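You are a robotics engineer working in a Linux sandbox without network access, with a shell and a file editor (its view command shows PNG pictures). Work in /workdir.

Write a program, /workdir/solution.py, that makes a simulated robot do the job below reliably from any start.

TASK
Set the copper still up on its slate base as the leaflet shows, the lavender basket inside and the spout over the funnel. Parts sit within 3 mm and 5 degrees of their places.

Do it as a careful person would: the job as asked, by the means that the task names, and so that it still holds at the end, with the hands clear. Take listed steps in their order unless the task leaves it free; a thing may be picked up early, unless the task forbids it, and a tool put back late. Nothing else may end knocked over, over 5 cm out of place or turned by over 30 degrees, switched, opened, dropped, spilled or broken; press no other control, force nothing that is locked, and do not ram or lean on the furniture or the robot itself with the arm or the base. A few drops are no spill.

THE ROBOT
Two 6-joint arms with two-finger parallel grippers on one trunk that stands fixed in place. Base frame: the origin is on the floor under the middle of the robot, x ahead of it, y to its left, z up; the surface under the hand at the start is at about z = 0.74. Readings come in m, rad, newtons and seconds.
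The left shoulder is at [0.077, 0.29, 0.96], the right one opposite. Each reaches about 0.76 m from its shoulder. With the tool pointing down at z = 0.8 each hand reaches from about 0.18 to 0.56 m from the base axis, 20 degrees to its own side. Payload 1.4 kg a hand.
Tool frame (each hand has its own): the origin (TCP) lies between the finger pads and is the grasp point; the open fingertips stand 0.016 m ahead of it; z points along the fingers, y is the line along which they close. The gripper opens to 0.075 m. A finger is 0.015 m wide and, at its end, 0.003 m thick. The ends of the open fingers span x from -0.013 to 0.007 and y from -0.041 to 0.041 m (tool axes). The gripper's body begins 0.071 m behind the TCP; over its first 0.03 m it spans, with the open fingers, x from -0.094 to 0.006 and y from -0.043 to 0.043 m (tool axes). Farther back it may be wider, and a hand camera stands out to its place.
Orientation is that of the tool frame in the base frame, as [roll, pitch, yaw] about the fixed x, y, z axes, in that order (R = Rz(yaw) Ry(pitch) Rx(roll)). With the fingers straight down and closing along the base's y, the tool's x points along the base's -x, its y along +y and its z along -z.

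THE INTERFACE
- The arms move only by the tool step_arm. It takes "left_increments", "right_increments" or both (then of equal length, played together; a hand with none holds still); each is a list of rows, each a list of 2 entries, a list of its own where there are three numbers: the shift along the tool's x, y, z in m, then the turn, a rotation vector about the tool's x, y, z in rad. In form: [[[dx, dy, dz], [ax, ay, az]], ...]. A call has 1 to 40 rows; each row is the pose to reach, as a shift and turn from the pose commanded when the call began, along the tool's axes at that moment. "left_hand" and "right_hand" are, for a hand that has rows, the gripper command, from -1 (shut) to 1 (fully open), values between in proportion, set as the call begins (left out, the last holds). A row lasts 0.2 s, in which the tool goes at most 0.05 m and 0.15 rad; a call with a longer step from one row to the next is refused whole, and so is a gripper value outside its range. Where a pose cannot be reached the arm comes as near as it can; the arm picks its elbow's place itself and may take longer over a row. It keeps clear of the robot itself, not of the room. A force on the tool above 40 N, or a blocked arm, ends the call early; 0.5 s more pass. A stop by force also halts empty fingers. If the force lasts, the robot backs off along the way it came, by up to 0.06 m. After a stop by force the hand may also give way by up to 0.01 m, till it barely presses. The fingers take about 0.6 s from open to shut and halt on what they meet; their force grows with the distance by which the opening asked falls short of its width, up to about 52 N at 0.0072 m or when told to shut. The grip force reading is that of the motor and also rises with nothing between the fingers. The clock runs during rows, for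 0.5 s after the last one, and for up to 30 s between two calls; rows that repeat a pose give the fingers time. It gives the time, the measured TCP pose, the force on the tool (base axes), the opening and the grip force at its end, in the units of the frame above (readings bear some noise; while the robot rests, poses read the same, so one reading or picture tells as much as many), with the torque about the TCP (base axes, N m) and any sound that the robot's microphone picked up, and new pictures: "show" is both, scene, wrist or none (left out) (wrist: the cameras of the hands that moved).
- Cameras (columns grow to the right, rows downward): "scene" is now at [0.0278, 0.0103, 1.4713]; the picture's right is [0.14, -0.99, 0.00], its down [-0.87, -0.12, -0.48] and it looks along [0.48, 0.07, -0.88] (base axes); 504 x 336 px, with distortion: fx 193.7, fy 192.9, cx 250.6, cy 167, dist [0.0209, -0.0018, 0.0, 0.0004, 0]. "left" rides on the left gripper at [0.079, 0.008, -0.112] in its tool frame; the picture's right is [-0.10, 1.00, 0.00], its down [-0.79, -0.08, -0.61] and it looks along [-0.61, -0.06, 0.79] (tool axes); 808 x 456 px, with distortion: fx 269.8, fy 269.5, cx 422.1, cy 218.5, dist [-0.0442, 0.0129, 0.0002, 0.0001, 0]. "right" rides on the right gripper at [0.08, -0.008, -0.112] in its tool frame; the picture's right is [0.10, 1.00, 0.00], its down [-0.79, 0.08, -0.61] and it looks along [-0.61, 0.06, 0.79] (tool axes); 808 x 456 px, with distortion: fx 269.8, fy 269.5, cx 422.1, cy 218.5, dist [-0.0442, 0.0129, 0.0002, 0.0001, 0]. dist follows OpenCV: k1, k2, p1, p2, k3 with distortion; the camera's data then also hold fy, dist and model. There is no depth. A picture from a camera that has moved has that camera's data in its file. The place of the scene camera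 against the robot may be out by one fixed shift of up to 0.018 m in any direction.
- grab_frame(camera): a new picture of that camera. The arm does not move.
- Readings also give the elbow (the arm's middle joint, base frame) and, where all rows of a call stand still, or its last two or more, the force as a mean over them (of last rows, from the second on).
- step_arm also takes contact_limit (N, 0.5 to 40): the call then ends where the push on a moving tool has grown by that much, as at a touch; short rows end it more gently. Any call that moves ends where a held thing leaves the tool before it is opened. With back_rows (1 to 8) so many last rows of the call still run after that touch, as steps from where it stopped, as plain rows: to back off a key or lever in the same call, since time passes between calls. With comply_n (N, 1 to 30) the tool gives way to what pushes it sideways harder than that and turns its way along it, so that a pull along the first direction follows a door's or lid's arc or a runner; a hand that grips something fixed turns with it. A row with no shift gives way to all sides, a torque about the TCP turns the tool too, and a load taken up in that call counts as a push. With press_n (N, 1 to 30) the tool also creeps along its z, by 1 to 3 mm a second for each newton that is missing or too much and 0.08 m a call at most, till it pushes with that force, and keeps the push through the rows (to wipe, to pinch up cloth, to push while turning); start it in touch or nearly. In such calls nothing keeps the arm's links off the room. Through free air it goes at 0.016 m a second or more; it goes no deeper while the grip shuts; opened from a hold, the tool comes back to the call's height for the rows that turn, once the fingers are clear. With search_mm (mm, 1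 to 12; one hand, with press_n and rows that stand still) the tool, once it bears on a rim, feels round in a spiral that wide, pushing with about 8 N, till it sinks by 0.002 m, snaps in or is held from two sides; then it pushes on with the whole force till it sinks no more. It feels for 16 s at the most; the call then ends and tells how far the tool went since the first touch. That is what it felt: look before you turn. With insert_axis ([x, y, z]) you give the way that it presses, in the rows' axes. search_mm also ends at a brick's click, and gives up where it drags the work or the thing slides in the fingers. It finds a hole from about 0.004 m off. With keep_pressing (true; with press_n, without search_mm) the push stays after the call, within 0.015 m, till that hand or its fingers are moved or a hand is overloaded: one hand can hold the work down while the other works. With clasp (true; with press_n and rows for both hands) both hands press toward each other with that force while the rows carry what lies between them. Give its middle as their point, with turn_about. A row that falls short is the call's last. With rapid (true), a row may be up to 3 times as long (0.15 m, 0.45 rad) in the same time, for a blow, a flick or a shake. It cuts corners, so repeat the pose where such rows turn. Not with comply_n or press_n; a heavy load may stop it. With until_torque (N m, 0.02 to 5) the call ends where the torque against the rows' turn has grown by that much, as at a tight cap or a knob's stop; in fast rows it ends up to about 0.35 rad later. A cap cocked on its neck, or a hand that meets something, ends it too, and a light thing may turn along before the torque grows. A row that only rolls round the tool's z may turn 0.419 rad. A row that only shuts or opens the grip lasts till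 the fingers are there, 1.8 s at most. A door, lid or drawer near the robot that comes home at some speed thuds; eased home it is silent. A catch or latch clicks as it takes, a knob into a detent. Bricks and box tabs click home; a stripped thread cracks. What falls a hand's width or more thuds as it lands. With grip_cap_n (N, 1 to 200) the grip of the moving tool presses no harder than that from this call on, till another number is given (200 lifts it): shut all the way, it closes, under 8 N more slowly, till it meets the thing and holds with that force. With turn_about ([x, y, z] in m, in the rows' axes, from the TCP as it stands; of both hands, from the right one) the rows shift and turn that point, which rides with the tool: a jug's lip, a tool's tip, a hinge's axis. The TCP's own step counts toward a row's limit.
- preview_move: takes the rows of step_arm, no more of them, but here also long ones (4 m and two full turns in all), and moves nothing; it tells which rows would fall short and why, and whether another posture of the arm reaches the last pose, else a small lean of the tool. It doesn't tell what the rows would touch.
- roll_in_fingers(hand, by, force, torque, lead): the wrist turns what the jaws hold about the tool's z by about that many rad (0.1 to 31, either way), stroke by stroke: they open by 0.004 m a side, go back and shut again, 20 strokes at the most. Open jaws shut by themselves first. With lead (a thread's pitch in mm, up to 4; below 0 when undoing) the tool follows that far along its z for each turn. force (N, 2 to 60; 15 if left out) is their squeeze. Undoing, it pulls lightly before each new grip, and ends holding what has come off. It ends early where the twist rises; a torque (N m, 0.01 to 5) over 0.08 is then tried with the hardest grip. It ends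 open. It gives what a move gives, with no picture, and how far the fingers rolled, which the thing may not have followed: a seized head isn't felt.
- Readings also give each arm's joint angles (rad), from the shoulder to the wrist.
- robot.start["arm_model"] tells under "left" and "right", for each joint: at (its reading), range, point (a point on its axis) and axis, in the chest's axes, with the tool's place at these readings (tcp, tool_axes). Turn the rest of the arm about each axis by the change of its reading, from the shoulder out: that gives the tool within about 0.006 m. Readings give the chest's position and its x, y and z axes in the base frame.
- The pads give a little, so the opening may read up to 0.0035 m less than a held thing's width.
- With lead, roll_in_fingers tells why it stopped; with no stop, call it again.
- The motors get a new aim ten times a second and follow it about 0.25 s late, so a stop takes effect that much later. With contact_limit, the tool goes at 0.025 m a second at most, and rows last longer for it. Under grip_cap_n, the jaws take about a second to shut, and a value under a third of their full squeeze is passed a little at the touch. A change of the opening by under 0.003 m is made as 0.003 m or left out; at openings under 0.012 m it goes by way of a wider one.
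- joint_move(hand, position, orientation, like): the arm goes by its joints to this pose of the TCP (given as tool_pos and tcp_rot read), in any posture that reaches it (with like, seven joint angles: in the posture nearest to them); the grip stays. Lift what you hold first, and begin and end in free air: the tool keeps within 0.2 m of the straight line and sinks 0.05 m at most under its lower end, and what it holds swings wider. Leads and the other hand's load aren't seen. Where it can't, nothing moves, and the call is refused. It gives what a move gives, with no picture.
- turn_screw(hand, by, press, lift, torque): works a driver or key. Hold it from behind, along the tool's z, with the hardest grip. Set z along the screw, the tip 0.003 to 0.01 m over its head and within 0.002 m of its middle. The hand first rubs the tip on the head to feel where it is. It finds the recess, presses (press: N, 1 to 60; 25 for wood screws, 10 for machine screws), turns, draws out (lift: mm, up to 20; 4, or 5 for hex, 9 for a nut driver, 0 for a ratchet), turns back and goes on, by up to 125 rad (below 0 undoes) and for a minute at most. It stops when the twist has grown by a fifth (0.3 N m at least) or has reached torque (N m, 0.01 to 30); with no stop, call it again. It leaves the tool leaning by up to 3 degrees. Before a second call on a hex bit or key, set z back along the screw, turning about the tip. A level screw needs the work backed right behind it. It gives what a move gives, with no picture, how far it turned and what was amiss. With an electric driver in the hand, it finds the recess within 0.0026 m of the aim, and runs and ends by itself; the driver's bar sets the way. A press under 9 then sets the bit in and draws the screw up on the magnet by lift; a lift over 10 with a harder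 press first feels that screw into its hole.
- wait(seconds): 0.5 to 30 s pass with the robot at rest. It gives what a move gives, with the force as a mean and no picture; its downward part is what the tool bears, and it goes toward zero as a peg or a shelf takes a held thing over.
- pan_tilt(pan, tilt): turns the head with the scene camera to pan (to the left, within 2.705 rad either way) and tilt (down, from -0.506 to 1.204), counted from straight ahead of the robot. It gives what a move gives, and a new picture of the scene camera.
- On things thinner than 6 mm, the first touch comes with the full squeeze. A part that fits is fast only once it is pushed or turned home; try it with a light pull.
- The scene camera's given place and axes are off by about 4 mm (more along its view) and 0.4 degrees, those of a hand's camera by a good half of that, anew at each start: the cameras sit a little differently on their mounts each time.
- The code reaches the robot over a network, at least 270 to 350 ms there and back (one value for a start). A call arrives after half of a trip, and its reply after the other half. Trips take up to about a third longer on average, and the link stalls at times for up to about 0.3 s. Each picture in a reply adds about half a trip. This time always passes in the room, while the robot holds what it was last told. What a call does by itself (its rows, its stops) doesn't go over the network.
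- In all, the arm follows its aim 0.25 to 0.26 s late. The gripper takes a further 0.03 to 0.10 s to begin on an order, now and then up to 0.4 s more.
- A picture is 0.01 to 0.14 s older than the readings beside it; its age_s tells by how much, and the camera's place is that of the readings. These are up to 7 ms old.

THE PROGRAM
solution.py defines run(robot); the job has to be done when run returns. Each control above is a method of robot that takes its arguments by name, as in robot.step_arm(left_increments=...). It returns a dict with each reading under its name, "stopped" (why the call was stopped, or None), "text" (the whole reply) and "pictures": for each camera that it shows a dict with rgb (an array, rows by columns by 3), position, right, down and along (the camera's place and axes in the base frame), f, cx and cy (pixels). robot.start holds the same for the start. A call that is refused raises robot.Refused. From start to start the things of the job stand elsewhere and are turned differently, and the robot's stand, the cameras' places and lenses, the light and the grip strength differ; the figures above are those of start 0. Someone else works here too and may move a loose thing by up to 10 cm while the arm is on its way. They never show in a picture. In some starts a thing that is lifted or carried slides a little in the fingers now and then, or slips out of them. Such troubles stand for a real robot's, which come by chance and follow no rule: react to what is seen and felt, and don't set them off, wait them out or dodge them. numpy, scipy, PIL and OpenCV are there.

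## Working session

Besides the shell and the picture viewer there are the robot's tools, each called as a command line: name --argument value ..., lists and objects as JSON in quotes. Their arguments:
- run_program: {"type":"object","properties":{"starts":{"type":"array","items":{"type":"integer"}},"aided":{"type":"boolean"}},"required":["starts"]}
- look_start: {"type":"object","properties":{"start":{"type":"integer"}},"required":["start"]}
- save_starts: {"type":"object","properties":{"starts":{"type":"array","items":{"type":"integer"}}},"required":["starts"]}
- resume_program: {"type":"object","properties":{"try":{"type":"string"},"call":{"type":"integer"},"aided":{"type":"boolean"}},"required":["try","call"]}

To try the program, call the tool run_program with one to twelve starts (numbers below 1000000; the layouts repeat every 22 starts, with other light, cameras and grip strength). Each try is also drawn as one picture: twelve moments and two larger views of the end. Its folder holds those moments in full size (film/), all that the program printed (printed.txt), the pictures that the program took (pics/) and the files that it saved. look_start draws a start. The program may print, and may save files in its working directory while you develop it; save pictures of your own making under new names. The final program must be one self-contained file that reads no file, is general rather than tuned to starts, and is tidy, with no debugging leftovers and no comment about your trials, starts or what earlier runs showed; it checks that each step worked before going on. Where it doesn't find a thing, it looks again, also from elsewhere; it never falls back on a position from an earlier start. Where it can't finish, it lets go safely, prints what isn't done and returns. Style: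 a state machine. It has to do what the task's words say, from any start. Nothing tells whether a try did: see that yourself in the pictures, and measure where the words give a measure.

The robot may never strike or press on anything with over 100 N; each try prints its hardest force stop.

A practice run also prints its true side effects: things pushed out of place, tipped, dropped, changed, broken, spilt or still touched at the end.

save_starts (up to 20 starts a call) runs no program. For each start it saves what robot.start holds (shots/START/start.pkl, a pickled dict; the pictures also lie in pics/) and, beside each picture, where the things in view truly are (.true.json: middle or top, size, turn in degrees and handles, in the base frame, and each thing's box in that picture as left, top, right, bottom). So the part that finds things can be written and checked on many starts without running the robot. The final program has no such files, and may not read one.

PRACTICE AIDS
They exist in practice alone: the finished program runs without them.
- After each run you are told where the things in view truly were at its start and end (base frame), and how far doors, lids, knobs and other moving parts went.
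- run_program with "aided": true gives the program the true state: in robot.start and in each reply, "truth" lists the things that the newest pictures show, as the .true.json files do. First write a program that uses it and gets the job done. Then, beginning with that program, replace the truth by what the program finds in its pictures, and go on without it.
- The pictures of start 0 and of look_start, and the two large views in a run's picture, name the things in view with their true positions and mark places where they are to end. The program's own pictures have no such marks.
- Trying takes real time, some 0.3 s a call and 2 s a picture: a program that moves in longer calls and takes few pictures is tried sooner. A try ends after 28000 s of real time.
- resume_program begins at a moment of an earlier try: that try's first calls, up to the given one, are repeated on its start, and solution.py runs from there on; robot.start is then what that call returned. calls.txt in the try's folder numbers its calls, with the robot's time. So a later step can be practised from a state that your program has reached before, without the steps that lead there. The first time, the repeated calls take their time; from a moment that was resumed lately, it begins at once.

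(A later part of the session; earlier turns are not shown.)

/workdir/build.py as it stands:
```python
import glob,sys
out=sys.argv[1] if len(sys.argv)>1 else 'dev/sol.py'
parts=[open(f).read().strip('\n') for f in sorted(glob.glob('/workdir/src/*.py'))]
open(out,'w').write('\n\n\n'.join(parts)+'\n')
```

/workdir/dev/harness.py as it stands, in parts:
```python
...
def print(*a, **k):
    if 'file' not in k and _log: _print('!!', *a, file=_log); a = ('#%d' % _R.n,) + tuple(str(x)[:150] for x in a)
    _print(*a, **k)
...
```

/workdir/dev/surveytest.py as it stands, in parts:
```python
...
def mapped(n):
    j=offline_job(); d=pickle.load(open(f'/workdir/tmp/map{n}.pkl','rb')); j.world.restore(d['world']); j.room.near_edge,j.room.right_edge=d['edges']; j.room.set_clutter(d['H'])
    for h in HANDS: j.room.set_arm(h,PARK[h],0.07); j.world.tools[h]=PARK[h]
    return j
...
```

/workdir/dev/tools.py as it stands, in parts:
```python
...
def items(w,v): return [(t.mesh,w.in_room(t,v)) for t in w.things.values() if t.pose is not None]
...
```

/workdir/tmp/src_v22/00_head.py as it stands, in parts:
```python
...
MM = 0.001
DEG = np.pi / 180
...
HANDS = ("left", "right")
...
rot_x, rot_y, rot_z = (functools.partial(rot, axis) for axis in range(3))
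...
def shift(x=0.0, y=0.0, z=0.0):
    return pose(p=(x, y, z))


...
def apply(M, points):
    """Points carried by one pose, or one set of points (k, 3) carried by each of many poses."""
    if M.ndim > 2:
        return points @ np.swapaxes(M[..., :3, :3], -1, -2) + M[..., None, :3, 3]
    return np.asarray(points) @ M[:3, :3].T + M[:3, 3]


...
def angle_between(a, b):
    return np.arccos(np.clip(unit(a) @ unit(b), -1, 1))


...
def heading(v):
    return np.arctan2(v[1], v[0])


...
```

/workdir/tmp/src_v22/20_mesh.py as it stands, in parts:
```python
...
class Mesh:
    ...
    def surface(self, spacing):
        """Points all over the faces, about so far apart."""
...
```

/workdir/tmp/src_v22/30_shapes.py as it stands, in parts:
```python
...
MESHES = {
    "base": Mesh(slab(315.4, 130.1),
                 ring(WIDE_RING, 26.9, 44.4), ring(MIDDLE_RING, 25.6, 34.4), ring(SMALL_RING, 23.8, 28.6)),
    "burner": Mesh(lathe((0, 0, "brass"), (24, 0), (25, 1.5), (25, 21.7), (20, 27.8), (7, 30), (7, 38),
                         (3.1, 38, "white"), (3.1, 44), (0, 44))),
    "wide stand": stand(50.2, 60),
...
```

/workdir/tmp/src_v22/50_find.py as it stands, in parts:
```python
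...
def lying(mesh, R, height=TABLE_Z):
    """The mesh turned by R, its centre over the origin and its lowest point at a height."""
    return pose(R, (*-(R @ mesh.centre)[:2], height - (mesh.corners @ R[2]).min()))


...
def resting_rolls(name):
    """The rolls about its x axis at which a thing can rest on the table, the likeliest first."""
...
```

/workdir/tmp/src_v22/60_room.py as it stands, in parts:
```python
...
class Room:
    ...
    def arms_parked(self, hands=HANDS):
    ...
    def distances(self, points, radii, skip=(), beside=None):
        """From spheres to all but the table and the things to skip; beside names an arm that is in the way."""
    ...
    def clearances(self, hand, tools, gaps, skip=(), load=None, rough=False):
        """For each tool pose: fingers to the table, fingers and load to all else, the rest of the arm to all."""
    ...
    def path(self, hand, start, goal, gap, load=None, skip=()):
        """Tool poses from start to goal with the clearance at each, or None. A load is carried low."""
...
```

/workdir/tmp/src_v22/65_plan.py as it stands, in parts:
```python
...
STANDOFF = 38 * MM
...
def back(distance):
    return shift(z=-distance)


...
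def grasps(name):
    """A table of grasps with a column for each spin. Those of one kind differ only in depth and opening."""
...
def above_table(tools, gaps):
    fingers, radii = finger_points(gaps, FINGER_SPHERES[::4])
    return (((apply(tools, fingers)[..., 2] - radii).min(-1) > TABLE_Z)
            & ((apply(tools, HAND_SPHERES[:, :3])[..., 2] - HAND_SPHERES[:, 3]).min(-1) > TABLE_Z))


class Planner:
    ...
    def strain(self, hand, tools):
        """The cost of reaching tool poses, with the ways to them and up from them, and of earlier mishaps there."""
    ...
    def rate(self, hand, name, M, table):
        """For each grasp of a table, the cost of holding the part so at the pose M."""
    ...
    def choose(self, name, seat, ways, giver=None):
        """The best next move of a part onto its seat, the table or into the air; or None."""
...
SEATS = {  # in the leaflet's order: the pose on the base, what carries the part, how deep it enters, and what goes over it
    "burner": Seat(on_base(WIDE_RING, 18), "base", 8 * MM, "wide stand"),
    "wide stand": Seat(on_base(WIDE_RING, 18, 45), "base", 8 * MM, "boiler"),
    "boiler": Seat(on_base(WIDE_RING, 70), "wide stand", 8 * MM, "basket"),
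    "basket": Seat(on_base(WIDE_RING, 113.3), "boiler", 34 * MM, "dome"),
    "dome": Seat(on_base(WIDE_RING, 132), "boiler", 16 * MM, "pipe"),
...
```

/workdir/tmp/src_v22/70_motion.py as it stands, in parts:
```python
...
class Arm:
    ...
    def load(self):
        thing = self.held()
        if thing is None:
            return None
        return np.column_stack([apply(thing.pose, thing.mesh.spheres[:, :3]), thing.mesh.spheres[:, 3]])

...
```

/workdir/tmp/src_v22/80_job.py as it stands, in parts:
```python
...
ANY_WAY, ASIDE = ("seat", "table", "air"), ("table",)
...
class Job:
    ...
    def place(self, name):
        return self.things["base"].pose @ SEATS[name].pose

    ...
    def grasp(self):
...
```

View /workdir/tmp/a.png

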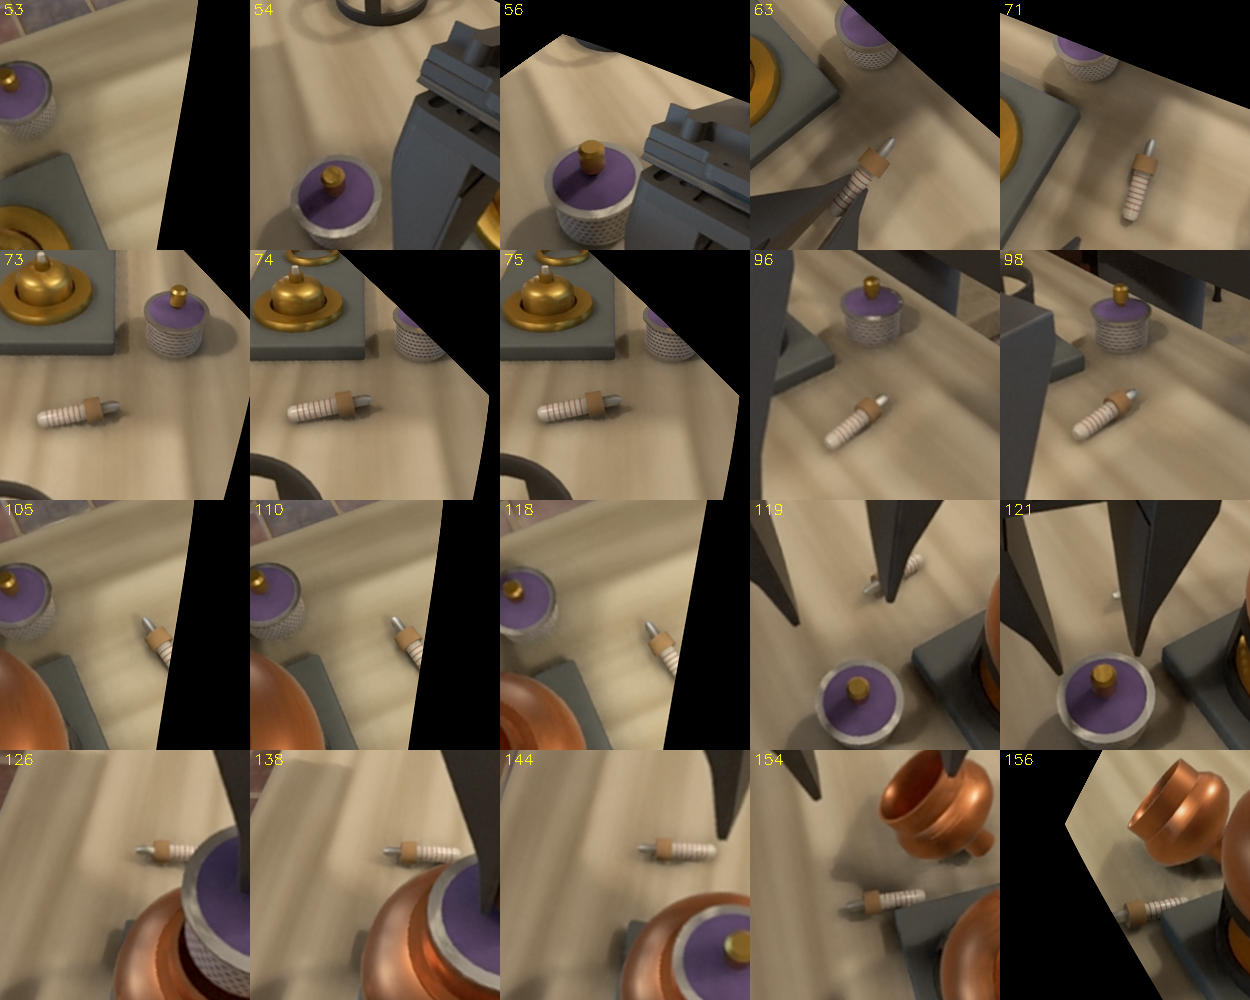

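```bash
cd /workdir && python build.py && cat > tmp/g1.py <<'E'
from surveytest import *
j=mapped(10); w=j.world; B=w.things['base'].pose; print(B[:3,3],heading(B[:3,0])/DEG)
for n in list(SEATS)[:-1]: w.things[n].pose=j.place(n)
name='thermometer'; mesh=MESHES[name]
for dy in (0,.001,.002,.004):
  for yaw in (83,90):
    M=shift(*(B[:2,3]+np.array([.286-.355,.264+dy-.098])))@lying(mesh,rot_z(yaw*DEG)@rot_x(resting_rolls(name)[0])); w.things[name].pose=M
    table=grasps(name)
    with j.room.arms_parked(): c={h:table['cost']+j.planner.rate(h,name,M,table) for h in HANDS}
    m=j.planner.choose(name,j.place(name),ANY_WAY)
    print(dy,yaw,M[:3,2].round(2),'gap %.1f'%(j.room.distances(apply(M,mesh.surface(.001)),0,[name]).min()*1e3),{h:(int(np.isfinite(x).sum()),round(float(x.min()),1)) for h,x in c.items()},m and (round(m.cost,1),m.hand,m.onto,m.grasp['point']))
E
./py tmp/g1.py
```

```text
[0.35 0.1  0.74] -90.0994793245702
0 83 [ 0.99 -0.12 -0.1 ] gap 0.2 {'left': (0, inf), 'right': (0, inf)} None
0 90 [ 0.99 -0.   -0.1 ] gap 2.2 {'left': (0, inf), 'right': (0, inf)} None
0.001 83 [ 0.99 -0.12 -0.1 ] gap 0.1 {'left': (0, inf), 'right': (0, inf)} None
0.001 90 [ 0.99 -0.   -0.1 ] gap 3.2 {'left': (0, inf), 'right': (0, inf)} None
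0.002 83 [ 0.99 -0.12 -0.1 ] gap 0.9 {'left': (0, inf), 'right': (0, inf)} None
0.002 90 [ 0.99 -0.   -0.1 ] gap 4.2 {'left': (0, inf), 'right': (0, inf)} None
0.004 83 [ 0.99 -0.12 -0.1 ] gap 2.9 {'left': (0, inf), 'right': (0, inf)} None
0.004 90 [ 0.99 -0.   -0.1 ] gap 6.2 {'left': (0, inf), 'right': (0, inf)} None
```

```bash
cd /workdir && cat >> tmp/g1.py <<'E'
M=shift(*(B[:2,3]+np.array([.286-.355,.264+.002-.098])))@lying(mesh,rot_z(86*DEG)@rot_x(resting_rolls(name)[0])); w.things[name].pose=M
tools=M@table['tool']; ok=np.isfinite(table['cost'])&above_table(tools,table['gap']); st=j.planner.strain('left',tools); print(ok.sum(),(ok&np.isfinite(st)).sum())
ok&=np.isfinite(st); R=[]
for rise,retreat in ((0, 0), (0, 15 * MM), (0, STANDOFF), (25 * MM, 0), (50 * MM, 0)): R.append(j.room.clearances('left',shift(z=rise)@tools[ok]@back(retreat),table['gap'][ok],[name]))
R=np.array(R)*1e3; L=R.min(0)
for k in np.argsort(-np.minimum(L[:,1],L[:,2]))[:14]: print(table['point'][ok][k][2]*1e3,table['gap'][ok][k]*1e3,'z',tools[ok][k][:3,2],'x',tools[ok][k][:3,0],L[k],R[:,k,2],'%.1f'%st[ok][k])
E
./py tmp/g1.py | tail -15
```

```text
607 281
45.0 17.8 z [ 0.23 -0.26 -0.94] x [-0.97 -0.02 -0.23] [-0.22 -1.21 -2.36] [-2.14 -2.36  8.65  5.94  8.37] 0.0
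45.0 29.8 z [ 0.23 -0.26 -0.94] x [-0.97 -0.02 -0.23] [-1.76 -1.03 -2.36] [-2.14 -2.36  8.65  5.94  8.37] 0.0
45.0 21.8 z [ 0.23 -0.26 -0.94] x [-0.97 -0.02 -0.23] [-0.73 -0.84 -2.36] [-2.14 -2.36  8.65  5.94  8.37] 0.0
45.0 17.8 z [ 0.23 -0.26 -0.94] x [-0.97 -0.02 -0.23] [-1.62 -1.76 -2.65] [-2.65 -2.42  7.7   5.38  7.88] 0.0
45.0 21.8 z [ 0.23 -0.26 -0.94] x [-0.97 -0.02 -0.23] [-2.14 -1.87 -2.65] [-2.65 -2.42  7.7   5.38  7.88] 0.0
54.0 21.8 z [ 0.23 -0.26 -0.94] x [-0.97 -0.02 -0.23] [-1.67 -1.02 -3.08] [-3.08  4.7  12.99  6.72  8.51] 0.0
54.0 17.8 z [ 0.23 -0.26 -0.94] x [-0.97 -0.02 -0.23] [-1.16 -1.55 -3.08] [-3.08  4.7  12.99  6.72  8.51] 0.0
20.0 24.4 z [ 0.05 -0.5  -0.87] x [-1.   -0.02 -0.05] [-0.25  7.02 -4.5 ] [-4.5   0.59 15.39 10.28 31.15] 0.0
20.0 36.4 z [ 0.06 -0.26 -0.96] x [-1.    0.02 -0.06] [ 1.13  6.66 -5.02] [-5.02  2.23 18.92  4.3   7.67] 0.0
20.0 24.4 z [ 0.06 -0.26 -0.96] x [-1.    0.02 -0.06] [ 2.68  5.77 -5.02] [-5.02  2.23 18.92  4.3   7.67] 0.0
20.0 28.4 z [ 0.06 -0.26 -0.96] x [-1.    0.02 -0.06] [ 2.16  6.15 -5.02] [-5.02  2.23 18.92  4.3   7.67] 0.0
20.0 24.4 z [ 0.06 -0.26 -0.96] x [-1.    0.02 -0.06] [ 1.23  4.75 -5.91] [-5.91  1.21 17.76  3.32  7.48] 0.0
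20.0 36.4 z [ 0.06 -0.26 -0.96] x [-1.    0.02 -0.06] [-0.31  5.92 -5.91] [-5.91  1.21 17.76  3.32  7.48] 0.0
20.0 28.4 z [ 0.06 -0.26 -0.96] x [-1.    0.02 -0.06] [ 0.72  5.34 -5.91] [-5.91  1.21 17.76  3.32  7.48] 0.0
```

```bash
cd /workdir && cat tmp/tumble.py; cat tmp/dr2.py; cat dev/harness.py | cut -c1-240
```

```text
from fake import *
def trial(m,name,roll,seed):
    j=FJob(m,seed); P=j.planner; T=j.things
    for n in list(SEATS)[:list(SEATS).index(name)]: T[n].pose=j.place(n)
    mesh=MESHES[name]; at=T[name].centre(); at=at+(j.place(name)[:3,3]-at)*j.rng.uniform(0,.9)
    for k in range(3000):
        M=shift(*at[:2]+j.rng.normal(0,.03*(1+k/200),2))@lying(mesh,rot_z(j.rng.uniform(0,6.3))@rot_x(roll)); c=apply(M,mesh.centre)
        if j.room.distances(apply(M,mesh.spheres[:,:3]),mesh.spheres[:,3],[name]).min()>.003 and c[0]>j.room.near_edge+.02 and c[1]>j.room.right_edge+.02: break
    T[name].pose=M; s=''; giver=None
    for k in range(5):
        T[name].pose=levelled(name,T[name].pose)
        mv=P.choose(name,j.place(name),ANY_WAY) or P.choose(name,j.place(name),ANY_WAY)
        if mv is None: return s+'X'
        s+={'seat':'s','table':'T','air':'A'}[mv.onto]
        if mv.onto!='table': return s
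        T[name].pose=mv.goal
    return s+'X'
for name in sys.argv[1:]:
    name=name.replace('_',' ')
    for roll in resting_rolls(name):
        if (roll<=0 and name not in('pipe','thermometer')) or roll<0: continue
        t0=time.time(); r=[trial(m,name,roll,m) for m in (0,1,2,3,4,5,6,7,8,10,13,16)]
        print(name,'%.0f'%(roll/DEG),'ok %d/12'%sum('X' not in x for x in r),' '.join(r),'%.0fs'%(time.time()-t0),flush=True)
from tools import *
import re
for f in sorted(sum([glob.glob(f'/workdir/runs/{p}*/log.txt') for p in sys.argv[1:]],[])):
    L=open(f).read(); r=os.path.dirname(f); O=sorted(glob.glob(r+'/obs*.pkl'))
    for m in re.finditer(r'!! ([a-z ]+): [^\n]*(left the tool|left the fingers)',L):
        n=int(re.findall(r'#(\d+)',L[:m.start()])[-1]); k=m.group(1); e=re.search(r'\n(APPROACH|GIVE_UP) [a-z ]+ #(\d+)',L[m.start():]); n2=int(e.group(2))
        print(r[-12:],n,'-',n2,k,'test' if 'test' in m.group(0) else 'REAL',end=' '); last=None; first=None
        for p in O:
            if n+1<int(p[-8:-4])<=n2+1:
                o=pickle.load(open(p,'rb')); T=o.get('truth',{})
                if k in T: last=T[k]; first=first or T[k]
        M=o['after'][2][k][0]
        print(first and (first['centre'],first['tilt']),last and (last['centre'],last['tilt']),'est',None if M is None else ((apply(M,MESHES[k].centre)*1e3).round(),round(angle_between(M[:3,2],Z)/DEG)))


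# ======== dev hooks (not in the final program)
import os, pickle, time, json, sys, traceback
np.set_printoptions(precision=1, suppress=True, linewidth=200)
_NAMES = {'slate still base':'base','spirit burner':'burner','wide iron stand':'wide stand','copper boiler':'boiler','lavender basket':'basket','onion dome':'dome','small glass flask':'flask','enamel funnel':'funnel','tall iron stand':'tall
_CFG = json.load(open('/workdir/tmp/cfg.json'))
class _Done(Exception): pass
class _Robot:
    def __init__(s, r): s.r, s.start, s.Refused, s.n, s.truth, s.last = r, r.start, r.Refused, 0, {}, r.start
    def __getattr__(s, k):
        def call(**kw):
            s.n += 1; rep = getattr(s.r, k)(**kw); s.last = rep
            extra = [l for l in rep.get('text', '').split('\n') if l.split(':')[0] not in s.start and l.strip() and 'mean' not in l and 'allow a turn' not in l]
            if _CFG.get('full'): log('FULL', {k: v for k, v in rep.items() if k not in ('pictures', 'truth')}, kw)
            if extra: log('   TEXT', ' / '.join(extra)[:600])
            if s.n > _CFG.get('until', 9999): raise _Done
            for t in rep.get('truth', []):
                if t['name'] in _NAMES: s.truth[_NAMES[t['name']]] = dict(t, call=s.n)
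            return rep
        return call
_S = ['']; _log = None; _R = None; _calls = []; _obs = [0]
def log(*a):
    print(*a, file=_log); _log.flush()
_send = Arm.send
def _send2(self, poses, picture=False, gap=None):
    q0, c0 = self.q.copy(), solve_joints(self.hand, self.command)[0]
    try: _send(self, poses, picture, gap)
    finally:
        r = _R.last; h = self.hand; t = self.held()
        _calls.append(dict(n=_R.n, h=h, q0=q0, c0=c0, cmd=solve_joints(h, poses)[0], q=self.q.copy(), held=t and t.name, com=apply(t.pose, t.mesh.mass_centre) if t else (0, 0, 0), free=getattr(self, 'free', None), state=_S[0], gap=self.gap,
        log('   #%d %s rows %d lag(mrad) %s F %s gap %.1f' % (_R.n, h[0], len(poses), ((solve_joints(h, self.command)[0] - self.q) * 1e3).round().astype(int), np.round(r[h + '_force']).astype(int), self.gap * 1e3))
_rng = [None]; _tested = set()
def _send3(self, poses, picture=False, gap=None):
    t = self.held()
    if _rng[0] is None: _rng[0] = np.random.default_rng(int(abs(_R.start['left_tool_pos'][0] * 1e6 + _R.start['right_tool_pos'][1] * 1e7)) + _CFG.get('seed', 0))
    if _CFG.get('pdrop') and t is not None and _S[0] == 'carry' and t.name not in _tested and len(poses) > 5:
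        _tested.add(t.name)
        if _rng[0].random() < _CFG['pdrop'] * _CFG.get('weights', {}).get(t.name, 1):
            k = int(_rng[0].integers(1, len(poses) - 3)); _send2(self, poses[:k]); M = self.world.in_room(t)
            log('!! TEST DROP %s at %s, %.0f mm up' % (t.name, np.round(M[:2, 3] * 1e3), (apply(M, t.mesh.corners)[:, 2].min() - TABLE_Z) * 1e3))
            _send2(self, poses[k:k + 1], gap=self.gap + .006); _send2(self, poses[k + 1:k + 2]); _send2(self, poses[k + 1:k + 2], gap=0.0)
            raise Trouble('test: the held thing left the tool')
    _send2(self, poses, picture, gap)
Arm.send = _send3
_follow = Arm.follow
def _follow2(self, *a, **k):
    self.free = k.get('free', True)
    try: _follow(self, *a, **k)
    finally: self.free = None
Arm.follow = _follow2
_line = Arm.line
def _line2(self, goal, *a, **k):
    _line(self, goal, *a, **k); t = self.held()
    log('      miss', self.miss(goal, FINGERTIP if t is None else t.pose[:3, 3]) * 1e3, '%.1fdeg' % (np.linalg.norm(turn_vector(goal[:3, :3] @ self.tool[:3, :3].T)) / DEG))
Arm.line = _line2
_travel = Arm.travel
def _travel2(self, goal, *a, **k):
    _travel(self, goal, *a, **k); log('      miss [travel] %.1f' % (self.error(goal) * 1e3))
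    if self.error(goal) > 3.5e-3: log('   FAR #%d %.1f' % (_R.n, self.error(goal) * 1e3))
Arm.travel = _travel2
_observe = Job.observe
def _bare(w):
    v, c, p, _ = w.snapshot(); n = len(w.first_covariance); return v, c[:n, :n], p, {}
def _observe2(self, arm, earlier=(), retake=True, slack=1.0):
    before, tools, pic, gap = _bare(self.world), dict(self.world.tools), arm.picture, arm.gap
    c0 = {n: self.things[n].centre() for n in self.world.known()}; t0 = time.time()
    n0 = _R.n; v = _observe(self, arm, earlier, retake, slack)
    if _R.n != n0: return v
    ok, jpg = cv2.imencode('.png', pic['rgb'])
    pickle.dump(dict(hand=arm.hand, q=arm.q, gap=gap, pic=dict(pic, rgb=jpg), before=before, after=_bare(self.world), play=v.play, tools=tools, truth={k: t for k, t in _R.truth.items() if t['call'] == _R.n}, name=self.name), open('obs%04d.p
    s = []
    for n in self.world.known():
        sh, c = self.world.support([v], n); d = np.linalg.norm(self.things[n].centre() - c0[n]) * 1e3
        if c >= 15 and (n == self.name or sh < .6 or d > 1): s.append('%s %.2f/%d d%.1f' % (n[:5], sh, c, d))
    log('   OBS #%d' % _R.n, '|'.join(s), 'play', v.play / DEG * 10, 'missing', list(self.missing), '' if retake else 'RETAKE%.0f' % slack, '%.1fs' % (time.time() - t0))
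    return v
Job.observe = _observe2
def _state(job):
    d = {k: v for k, v in job.__dict__.items() if k not in ('world', 'things', 'room', 'planner', 'arms', 'move', 'last_view')}
    return dict(job=d, move=job.move and tuple(job.move), world=_bare(job.world), play={h: a.calibration.play for h, a in job.arms.items()}, cmd={h: a.command for h, a in job.arms.items()}, edges=(job.room.near_edge, job.room.right_edge), n
_set_clutter = Room.set_clutter
def _sc(self, H):
    np.save('clutter.npy', H); _set_clutter(self, H)
Room.set_clutter = _sc
_enter = Job.enter
def _enter2(self, state):
    nm = _S[0] = state.__name__
    if nm not in ('survey', 'take_stock'): pickle.dump(dict(_state(self), state=nm), open('state%04d_%s.pkl' % (_R.n, nm), 'wb'))
    if nm == 'plan' and self.name == _CFG.get('stop'): return None
    m = self.move
    log('%s %s #%d t=%.0f real %.0f' % (nm.upper(), self.name, _R.n, _R.last['time_s'], time.time() - _T0), '' if nm != 'approach' else '%s %s cost %.1f lean %.0f/%.0f' % (m.hand, m.onto, m.cost, angle_between((self.part.pose @ m.grasp['too
    if nm == 'check' and self.part.pose is not None and m.onto == 'seat':
        off = inverse(self.place(self.name)) @ self.part.pose; c = self.part.mesh.centre * (self.name == 'pipe', 0, 1)
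        log('   SITS', (apply(off, c) - c) * 1e3, 'tilt %.1f yaw %.1f' % (angle_between(off[:3, 2], Z) / DEG, heading(off[:3, 0]) / DEG))
    return _enter(self, state)
Job.enter = _enter2
_print = print
def print(*a, **k):
    if 'file' not in k and _log: _print('!!', *a, file=_log); a = ('#%d' % _R.n,) + tuple(str(x)[:150] for x in a)
    _print(*a, **k)
def run(robot):
    global _log, _R, _T0
    _log = open('log.txt', 'w'); _R = _Robot(robot); _T0 = time.time(); job = Job(_R); state = job.survey
    if _CFG.get('resume'):
        s = pickle.load(open(_CFG['resume'], 'rb')); job.__dict__.update(s['job']); job.move = s['move'] and Move(*s['move']); job.world.restore((*s['world'][:3], {}))
        job.room.near_edge, job.room.right_edge = s['edges']; job.room.set_clutter(np.load(os.path.dirname(_CFG['resume']) + '/clutter.npy')); _R.n = s['n']
        for h, a in job.arms.items(): a.command = s['cmd'][h]; a.calibration.play = s['play'][h]; a.refresh()
        state = getattr(job, s['state']); job.last_view = type('V', (), dict(eye=np.zeros(3))); job.__dict__.pop('giver', 0)
        if s.get('giver'): v = job.world.steady = View.__new__(View); a = job.arms[s['giver']]; v.hand, v.tool, v.gap = a.hand, a.tool, a.gap
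    try:
        while state is not None: state = job.enter(state)
        if 'truth' in _R.start:
            _R.pan_tilt(pan=0.0, tilt=1.0); T = _R.truth; b = T['base']; Mb = inverse(pose(rot_z(b['yaw'] * DEG), (*b['centre'][:2], .74))); s = []; bad = []
            for k in SEATS:
                if k not in T: continue
                c = MESHES[k].centre.copy(); c[2] = {'flask': .028, 'boiler': .038, 'dome': .041, 'basket': .029}.get(k, c[2]); per = 90 if 'stand' in k else 360
                yaw = 0 if k in ROUND else (T[k]['yaw'] - b['yaw'] + per / 2) % per - per / 2
                e = (apply(Mb, np.array(T[k]['centre'])) - SEATS[k].pose[:3, 3] - rot_z(yaw * DEG) @ c) * 1e3
                s.append('%s(%.0f,%.0f,%.0f|%.0f,%d)' % (k[:4], *e, yaw, T[k]['tilt']))
                if np.linalg.norm(e) > 2.6 or abs(yaw) > 3 or T[k]['tilt'] > 3: bad.append(s[-1])
            log('TRUE', *s); _print('TRUE over 2.6mm/3deg:', *bad)
    except _Done: pass
    finally:
        pickle.dump(_calls, open('calls.pkl', 'wb')); pickle.dump(dict(_state(job), state='end'), open('end.pkl', 'wb')); log('END real %.0f' % (time.time() - _T0))
```

```bash
cd /workdir && ./py tmp/dr2.py 023 024 025 026 027 028 029 2>&1 | grep REAL | cut -c1-200; grep -h "left the tool" runs/02[3-9]*/printed.txt runs/030*/printed.txt | grep -v test | cut -c1-90
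```

```text
/023_start62 157 - 173 pot REAL Traceback (most recent call last):
#157 pot: the right arm was halted: stopped in row 4 (right hand): the held thing left the
#63 boiler: the left arm was halted: stopped in row 7 (left hand): the held thing left the
#61 boiler: the left arm was halted: stopped in row 6 (left hand): the held thing left the
#82 boiler: the left arm was halted: stopped in row 5 (left hand): the held thing left the
#84 basket: the left arm was halted: stopped in row 5 (left hand): the held thing left the
#66 boiler: the left arm was halted: stopped in row 6 (left hand): the held thing left the
#216 pipe: the right arm was halted: stopped in row 5 (right hand): the held thing left th
#26 burner: the left arm was halted: stopped in row 6 (left hand): the held thing left the
#344 funnel: the right arm was halted: stopped in row 1 (right hand): the held thing left 
dome: the left arm was halted: stopped in row 12 (left hand): the held thing left the tool
pot: the right arm was halted: stopped in row 5 (right hand): the held thing left the tool
basket: the left arm was halted: stopped in row 5 (left hand): the held thing left the too
wide stand: the left arm was halted: stopped in row 5 (left hand): the held thing left the
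```

```bash
cd /workdir && cat src/70*
```

```text
# ---------------------------------------------------------------- moving an arm

class Trouble(Exception):
    """A step did not go as planned."""


class Arm:
    """Drives one arm by true tool poses, and makes up for the lag of its soft joints."""

    LONGEST_STEP, LOADED_STEP, WIDEST_TURN, MOST_ROWS = 0.04, 0.024, 0.12, 40
    FRICTION = np.array([1.7, 5.6, 3.2, 2.6, 2.2, 3.0]) * 1e-3  # rad by which each joint trails its motion
    GIVE = np.array([12.5, 12.5, 12.5, 55, 50, 50]) * 1e-3  # rad per N m
    REVERSAL, MOST_BIAS = 0.006, np.repeat([8 * MM, 0.03], 3)

    def __init__(self, robot, room, hand):
        self.robot, self.room, self.world, self.hand = robot, room, room.world, hand
        self.calibration = self.world.arms[hand]
        self.command = tool_pose(robot.start, hand)
        self.drag, self.bias = np.zeros((2, 6))
        self.read(robot.start)

    def read(self, reply):
        self.q = solve_joints(self.hand, tool_pose(reply, self.hand))[0]
        self.gap = reply[self.hand + "_finger_gap"]
        self.picture = reply["pictures"].get(self.hand)
        self.refresh()

    def refresh(self):
        thing = self.held()
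        self.calibration.payload = () if thing is None else ((6, MASS[thing.name], apply(thing.pose, thing.mesh.mass_centre)),)
        self.tool = self.calibration.frames(self.q, self.calibration.play)[-1]
        self.world.tools[self.hand] = self.tool
        self.room.set_arm(self.hand, self.tool, self.gap, self.load())

    def held(self):
        return next((thing for thing in self.world.things.values() if thing.holder == self.hand), None)

    def load(self):
        thing = self.held()
        if thing is None:
            return None
        return np.column_stack([apply(thing.pose, thing.mesh.spheres[:, :3]), thing.mesh.spheres[:, 3]])

    def view(self):
        return View(self.calibration, self.picture, self.q, self.gap)

    def send(self, poses, picture=False, gap=None):
        """Plays commanded poses, one to a row."""
        options = {} if gap is None else {self.hand + "_hand": float(np.clip(2 * gap / FULL_GAP - 1, -1, 1))}
        for first in range(0, len(poses), self.MOST_ROWS):
            part = poses[first:first + self.MOST_ROWS]
            rows = [[M[:3, 3].tolist(), turn_vector(M[:3, :3]).tolist()] for M in inverse(self.command) @ part]
            if picture and first + len(part) == len(poses):
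                options["show"] = "wrist"
            try:
                reply = self.robot.step_arm(**{self.hand + "_increments": rows}, **options)
            except self.robot.Refused as refusal:
                raise Trouble(f"a move was refused: {refusal}") from None
            self.read(reply)
            halt = reply["stopped"] or next((reply[key] for key in reply if "out of reach" in key), None)
            self.command = tool_pose(reply, self.hand) if halt else part[-1]
            if halt:
                self.drag, self.bias = np.zeros((2, 6))
                raise Trouble(f"the {self.hand} arm was halted: {halt}")

    def play(self, joints, steps, rest, **options):
        """Goes through commanded joint angles, at most a step's length in each row, and rests there."""
        joints = np.vstack([solve_joints(self.hand, self.command)[0], np.clip(joints, JOINT_LOW + 0.01, JOINT_HIGH - 0.01)])
        fine = np.arange(4 * len(joints) - 3) / 4
        joints, steps = interpolate(fine, np.arange(len(joints)), joints), np.repeat(steps * np.ones(len(joints) - 1), 4)
        poses = forward(self.hand, joints)
        moves = inverse(poses[:-1]) @ poses[1:]
        rows = np.maximum(np.linalg.norm(moves[:, :3, 3], axis=1) / steps,
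                          np.linalg.norm(turn_vector(moves[:, :3, :3]), axis=1) / self.WIDEST_TURN)
        clock = np.r_[0, np.cumsum(rows + 1e-9)]
        ticks = np.r_[np.linspace(0, clock[-1], int(clock[-1]) + 2)[1:], [clock[-1]] * rest]
        self.send(forward(self.hand, interpolate(ticks, clock, joints)), **options)

    def follow(self, tools, steps, rest=1, free=True, **options):
        """Goes through true tool poses. The commands lead by the expected lag; a free move improves its estimate."""
        last, commands = self.q, []
        for q in map(self.calibration.joints_for, tools):
            self.drag += (np.sign(q - last) - self.drag) * (1 - np.exp(-np.abs(q - last) / self.REVERSAL))
            self.bias *= np.exp(-np.abs(q - last).max() / 0.3)
            sag = self.GIVE * weight_torques(link_frames(self.hand, q), self.calibration.payload)
            commands.append(nudged(forward(self.hand, q + self.FRICTION * self.drag - sag), self.bias))
            last = q
        self.play(solve_joints(self.hand, np.array(commands))[0], steps, rest, **options)
        if free:
            miss = offset(forward(self.hand, self.q), forward(self.hand, last))
            self.bias = np.clip(self.bias + 0.6 * miss, -self.MOST_BIAS, self.MOST_BIAS)

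    def line(self, goal, step=10 * MM, start=None, **options):
        """Goes straight to a tool pose; by way of a start, if one is given."""
        first = self.tool if start is None else start
        way = offset(first, goal)
        shares = np.linspace(0, 1, int(np.linalg.norm(way[:3]) / 0.01) + 2)[start is None:]
        self.follow([nudged(first, share * way) for share in shares], step, **options)

    def miss(self, goal, points):
        """How far points of the tool frame are from where they would be at a pose."""
        return apply(self.tool, points) - apply(goal, points)

    def error(self, goal, points=np.zeros(3)):
        """One length for the miss of some points, whose height counts half, and for the turn."""
        swing = np.linalg.norm(offset(self.tool, goal)[3:])
        return max(np.linalg.norm(self.miss(goal, points) * (1, 1, 0.5), axis=-1).max(), 0.05 * swing)

    def home_in(self, goal, tolerance, points, tries):
        """Corrects till some points of the tool frame are near enough to their places."""
        for _ in range(tries):
            if self.error(goal, points) > tolerance:
                self.line(goal)

    def travel(self, goal, gap=None, skip=(), picture=False):
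        """Goes to a tool pose on a path that is clear of all known things."""
        path = self.room.path(self.hand, self.tool, goal, max(self.gap, gap or 0), self.load(), skip)
        if path is None:
            raise Trouble(f"the {self.hand} arm finds no free way")
        tools, clearance = path
        longest = self.LONGEST_STEP if self.held() is None else self.LOADED_STEP
        steps = np.clip(0.9 * ndimage.minimum_filter1d(clearance, 3), 12 * MM, longest)
        self.follow(tools[1:], steps[1:], rest=2, gap=gap, picture=picture)

    def swing(self, goal, picture=False):
        """Goes by the joints to a pose of the readings, high above the table."""
        self.play([solve_joints(self.hand, goal)[0]], self.LONGEST_STEP, 2, picture=picture)

    def stay(self, **options):
        self.send(self.command[None], **options)

    def grip(self, gap):
        self.stay(gap=gap)

    def relax(self):
        """Takes the command back to where the arm is, so that it presses on nothing."""
        self.play([self.q], self.LONGEST_STEP, 0)
        self.drag, self.bias = np.zeros((2, 6))

    def parked(self):
        return self.error(PARK[self.hand]) < 0.02

    def park(self):
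        if not self.parked():
            self.travel(PARK[self.hand])


def interpolate(at, places, rows):
    return np.column_stack([np.interp(at, places, column) for column in np.transpose(rows)])
```

```bash
cd /workdir && cat > tmp/seeks.py <<'E'
from tools import *
import re
out=[]
for run in sorted(glob.glob('/workdir/runs/02[3-9]*')):
    if not os.path.exists(run+'/end.pkl'): continue
    cur=None
    for f in sorted(glob.glob(run+'/obs*.pkl')):
        o=pickle.load(open(f,'rb')); n=int(f[-8:-4]); P=o['before'][2]
        lost=[k for k in SEATS if P[k][0] is None]
        if cur and (cur['name'] not in lost): out.append(cur); cur['found']=P[cur['name']][0]; cur=None
        if lost and not cur: cur=dict(run=os.path.basename(run),name=lost[0],obs=[],truth=None,found=None)
        if cur:
            cur['obs'].append(n); cur['truth']=o['truth'].get(cur['name'],cur['truth'])
            if len(cur['obs'])==32: out.append(cur); cur=None
    if cur: out.append(cur)
for k,c in enumerate(out):
    t=c['truth']; M=c['found']
    print(k,c['run'],c['name'],c['obs'][0],c['obs'][-1],len(c['obs']),t and (t['centre'],t['tilt']),None if M is None or t is None else 'err %.0f tilt %.0f'%(np.linalg.norm(apply(M,MESHES[c['name']].centre)-t['centre'])*1e3,angle_between(M[:3,2],Z)/DEG))
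pickle.dump(out,open('/workdir/tmp/seeks.pkl','wb'))
E
./py tmp/seeks.py
```

```text
0 024_start66 boiler 66 67 2 ([0.571, 0.381, 0.778], 0) err 2 tilt 0
1 024_start71 boiler 64 65 2 ([0.525, 0.329, 0.778], 0) err 2 tilt 0
2 024_start73 pot 119 120 2 ([0.454, -0.304, 0.785], 0) err 1 tilt 0
3 024_start75 tall stand 133 134 2 ([0.329, -0.361, 0.785], 0) err 1 tilt 0
4 024_start85 boiler 63 64 2 ([0.498, 0.249, 0.778], 0) err 1 tilt 0
5 025_start65 boiler 85 86 2 ([0.596, 0.405, 0.778], 0) err 1 tilt 0
6 026_start79 basket 86 87 2 ([0.384, 0.286, 0.77], 0) err 2 tilt 0
7 026_start89 wide stand 44 45 2 ([0.288, 0.342, 0.77], 0) err 1 tilt 0
8 026_start90 wide stand 46 47 2 ([0.326, 0.403, 0.77], 0) err 1 tilt 0
9 026_start91 tall stand 155 156 2 ([0.229, -0.219, 0.785], 0) err 3 tilt 0
10 026_start92 burner 25 26 2 ([0.533, 0.281, 0.762], 0) err 1 tilt 0
11 026_start94 pipe 406 407 2 ([0.579, -0.192, 0.75], 91) err 1 tilt 91
12 027_start101 wide stand 44 45 2 ([0.337, 0.347, 0.77], 0) err 2 tilt 0
13 027_start103 basket 87 88 2 ([0.482, 0.024, 0.77], 0) err 1 tilt 0
14 027_start103 flask 136 137 2 ([0.361, -0.311, 0.768], 0) err 1 tilt 0
15 027_start106 thermometer 21 22 2 ([0.189, -0.231, 0.749], 96) err 508 tilt 83
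16 027_start106 thermometer 320 364 32 ([0.189, -0.231, 0.749], 96) None
17 027_start106 thermometer 365 402 30 ([0.189, -0.231, 0.749], 96) err 813 tilt 105
18 027_start106 thermometer 405 424 18 ([0.189, -0.231, 0.749], 96) err 499 tilt 92
19 027_start106 thermometer 427 463 32 ([0.189, -0.231, 0.749], 96) None
20 027_start106 thermometer 464 474 10 ([0.189, -0.231, 0.749], 96) None
21 028_start130 wide stand 45 46 2 ([0.236, 0.335, 0.77], 0) err 1 tilt 0
22 028_start136 pipe 213 214 2 ([0.55, -0.222, 0.75], 91) err 2 tilt 91
23 028_start138 flask 128 129 2 ([0.516, -0.472, 0.768], 0) err 1 tilt 0
24 029_start111 tall stand 170 171 2 ([0.319, -0.17, 0.788], 79) err 2 tilt 79
25 029_start112 boiler 66 103 32 ([0.559, 0.219, 0.798], 48) None
26 029_start112 boiler 106 108 2 ([0.559, 0.219, 0.798], 48) err 23 tilt 129
27 029_start113 burner 25 26 2 ([0.228, 0.27, 0.762], 0) err 2 tilt 0
28 029_start113 burner 40 41 2 ([0.279, 0.237, 0.762], 0) err 2 tilt 0
29 029_start113 dome 139 177 32 ([0.36, 0.205, 0.918], 28) None
30 029_start113 dome 180 222 32 ([0.36, 0.205, 0.918], 28) None
31 029_start113 dome 225 264 32 ([0.36, 0.205, 0.918], 28) None
32 029_start113 dome 267 306 32 ([0.36, 0.205, 0.918], 28) None
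33 029_start113 dome 309 348 32 ([0.36, 0.205, 0.918], 28) None
34 029_start113 dome 351 355 4 ([0.36, 0.205, 0.918], 28) err 1 tilt 28
35 029_start113 funnel 405 441 32 ([0.268, 0.049, 0.753], 57) None
36 029_start113 funnel 444 445 2 ([0.268, 0.049, 0.753], 57) err 1 tilt 58
37 029_start113 pot 501 504 4 ([0.586, -0.239, 0.773], 90) err 1 tilt 90
38 029_start115 boiler 69 70 2 ([0.523, 0.315, 0.778], 0) err 1 tilt 0
39 029_start115 boiler 84 85 2 ([0.477, 0.302, 0.778], 0) err 1 tilt 0
40 029_start117 pipe 219 220 2 ([0.436, -0.172, 0.786], 0) err 1 tilt 0
41 029_start117 thermometer 253 254 2 ([0.45, 0.164, 0.749], 96) err 0 tilt 96
42 029_start121 boiler 66 67 2 ([0.524, 0.38, 0.778], 0) err 1 tilt 0
43 029_start121 dome 119 158 32 None None
44 029_start121 dome 161 198 32 None None
45 029_start121 dome 201 202 2 None None
46 029_start121 dome 206 243 32 None None
47 029_start121 dome 246 285 32 None None
48 029_start121 dome 288 289 2 None None
49 029_start121 dome 293 302 8 None None
50 029_start121 dome 306 344 32 None None
51 029_start121 dome 347 383 32 None None
52 029_start121 dome 386 387 2 None None
53 029_start126 burner 29 30 2 ([0.429, -0.045, 0.762], 0) err 1 tilt 0
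54 029_start126 funnel 171 208 32 ([0.275, 0.029, 0.771], 57) None
55 029_start126 funnel 211 245 32 ([0.275, 0.029, 0.771], 57) None
56 029_start126 funnel 248 283 32 ([0.275, 0.029, 0.771], 57) None
57 029_start126 funnel 286 324 32 ([0.275, 0.029, 0.771], 57) None
58 029_start126 funnel 327 328 2 ([0.275, 0.029, 0.771], 57) err 7 tilt 70
59 029_start126 funnel 347 385 32 ([0.246, 0.078, 0.753], 57) None
60 029_start126 funnel 388 426 32 ([0.246, 0.078, 0.753], 57) None
61 029_start127 dome 105 106 2 ([0.552, -0.105, 0.781], 0) err 1 tilt 0
```

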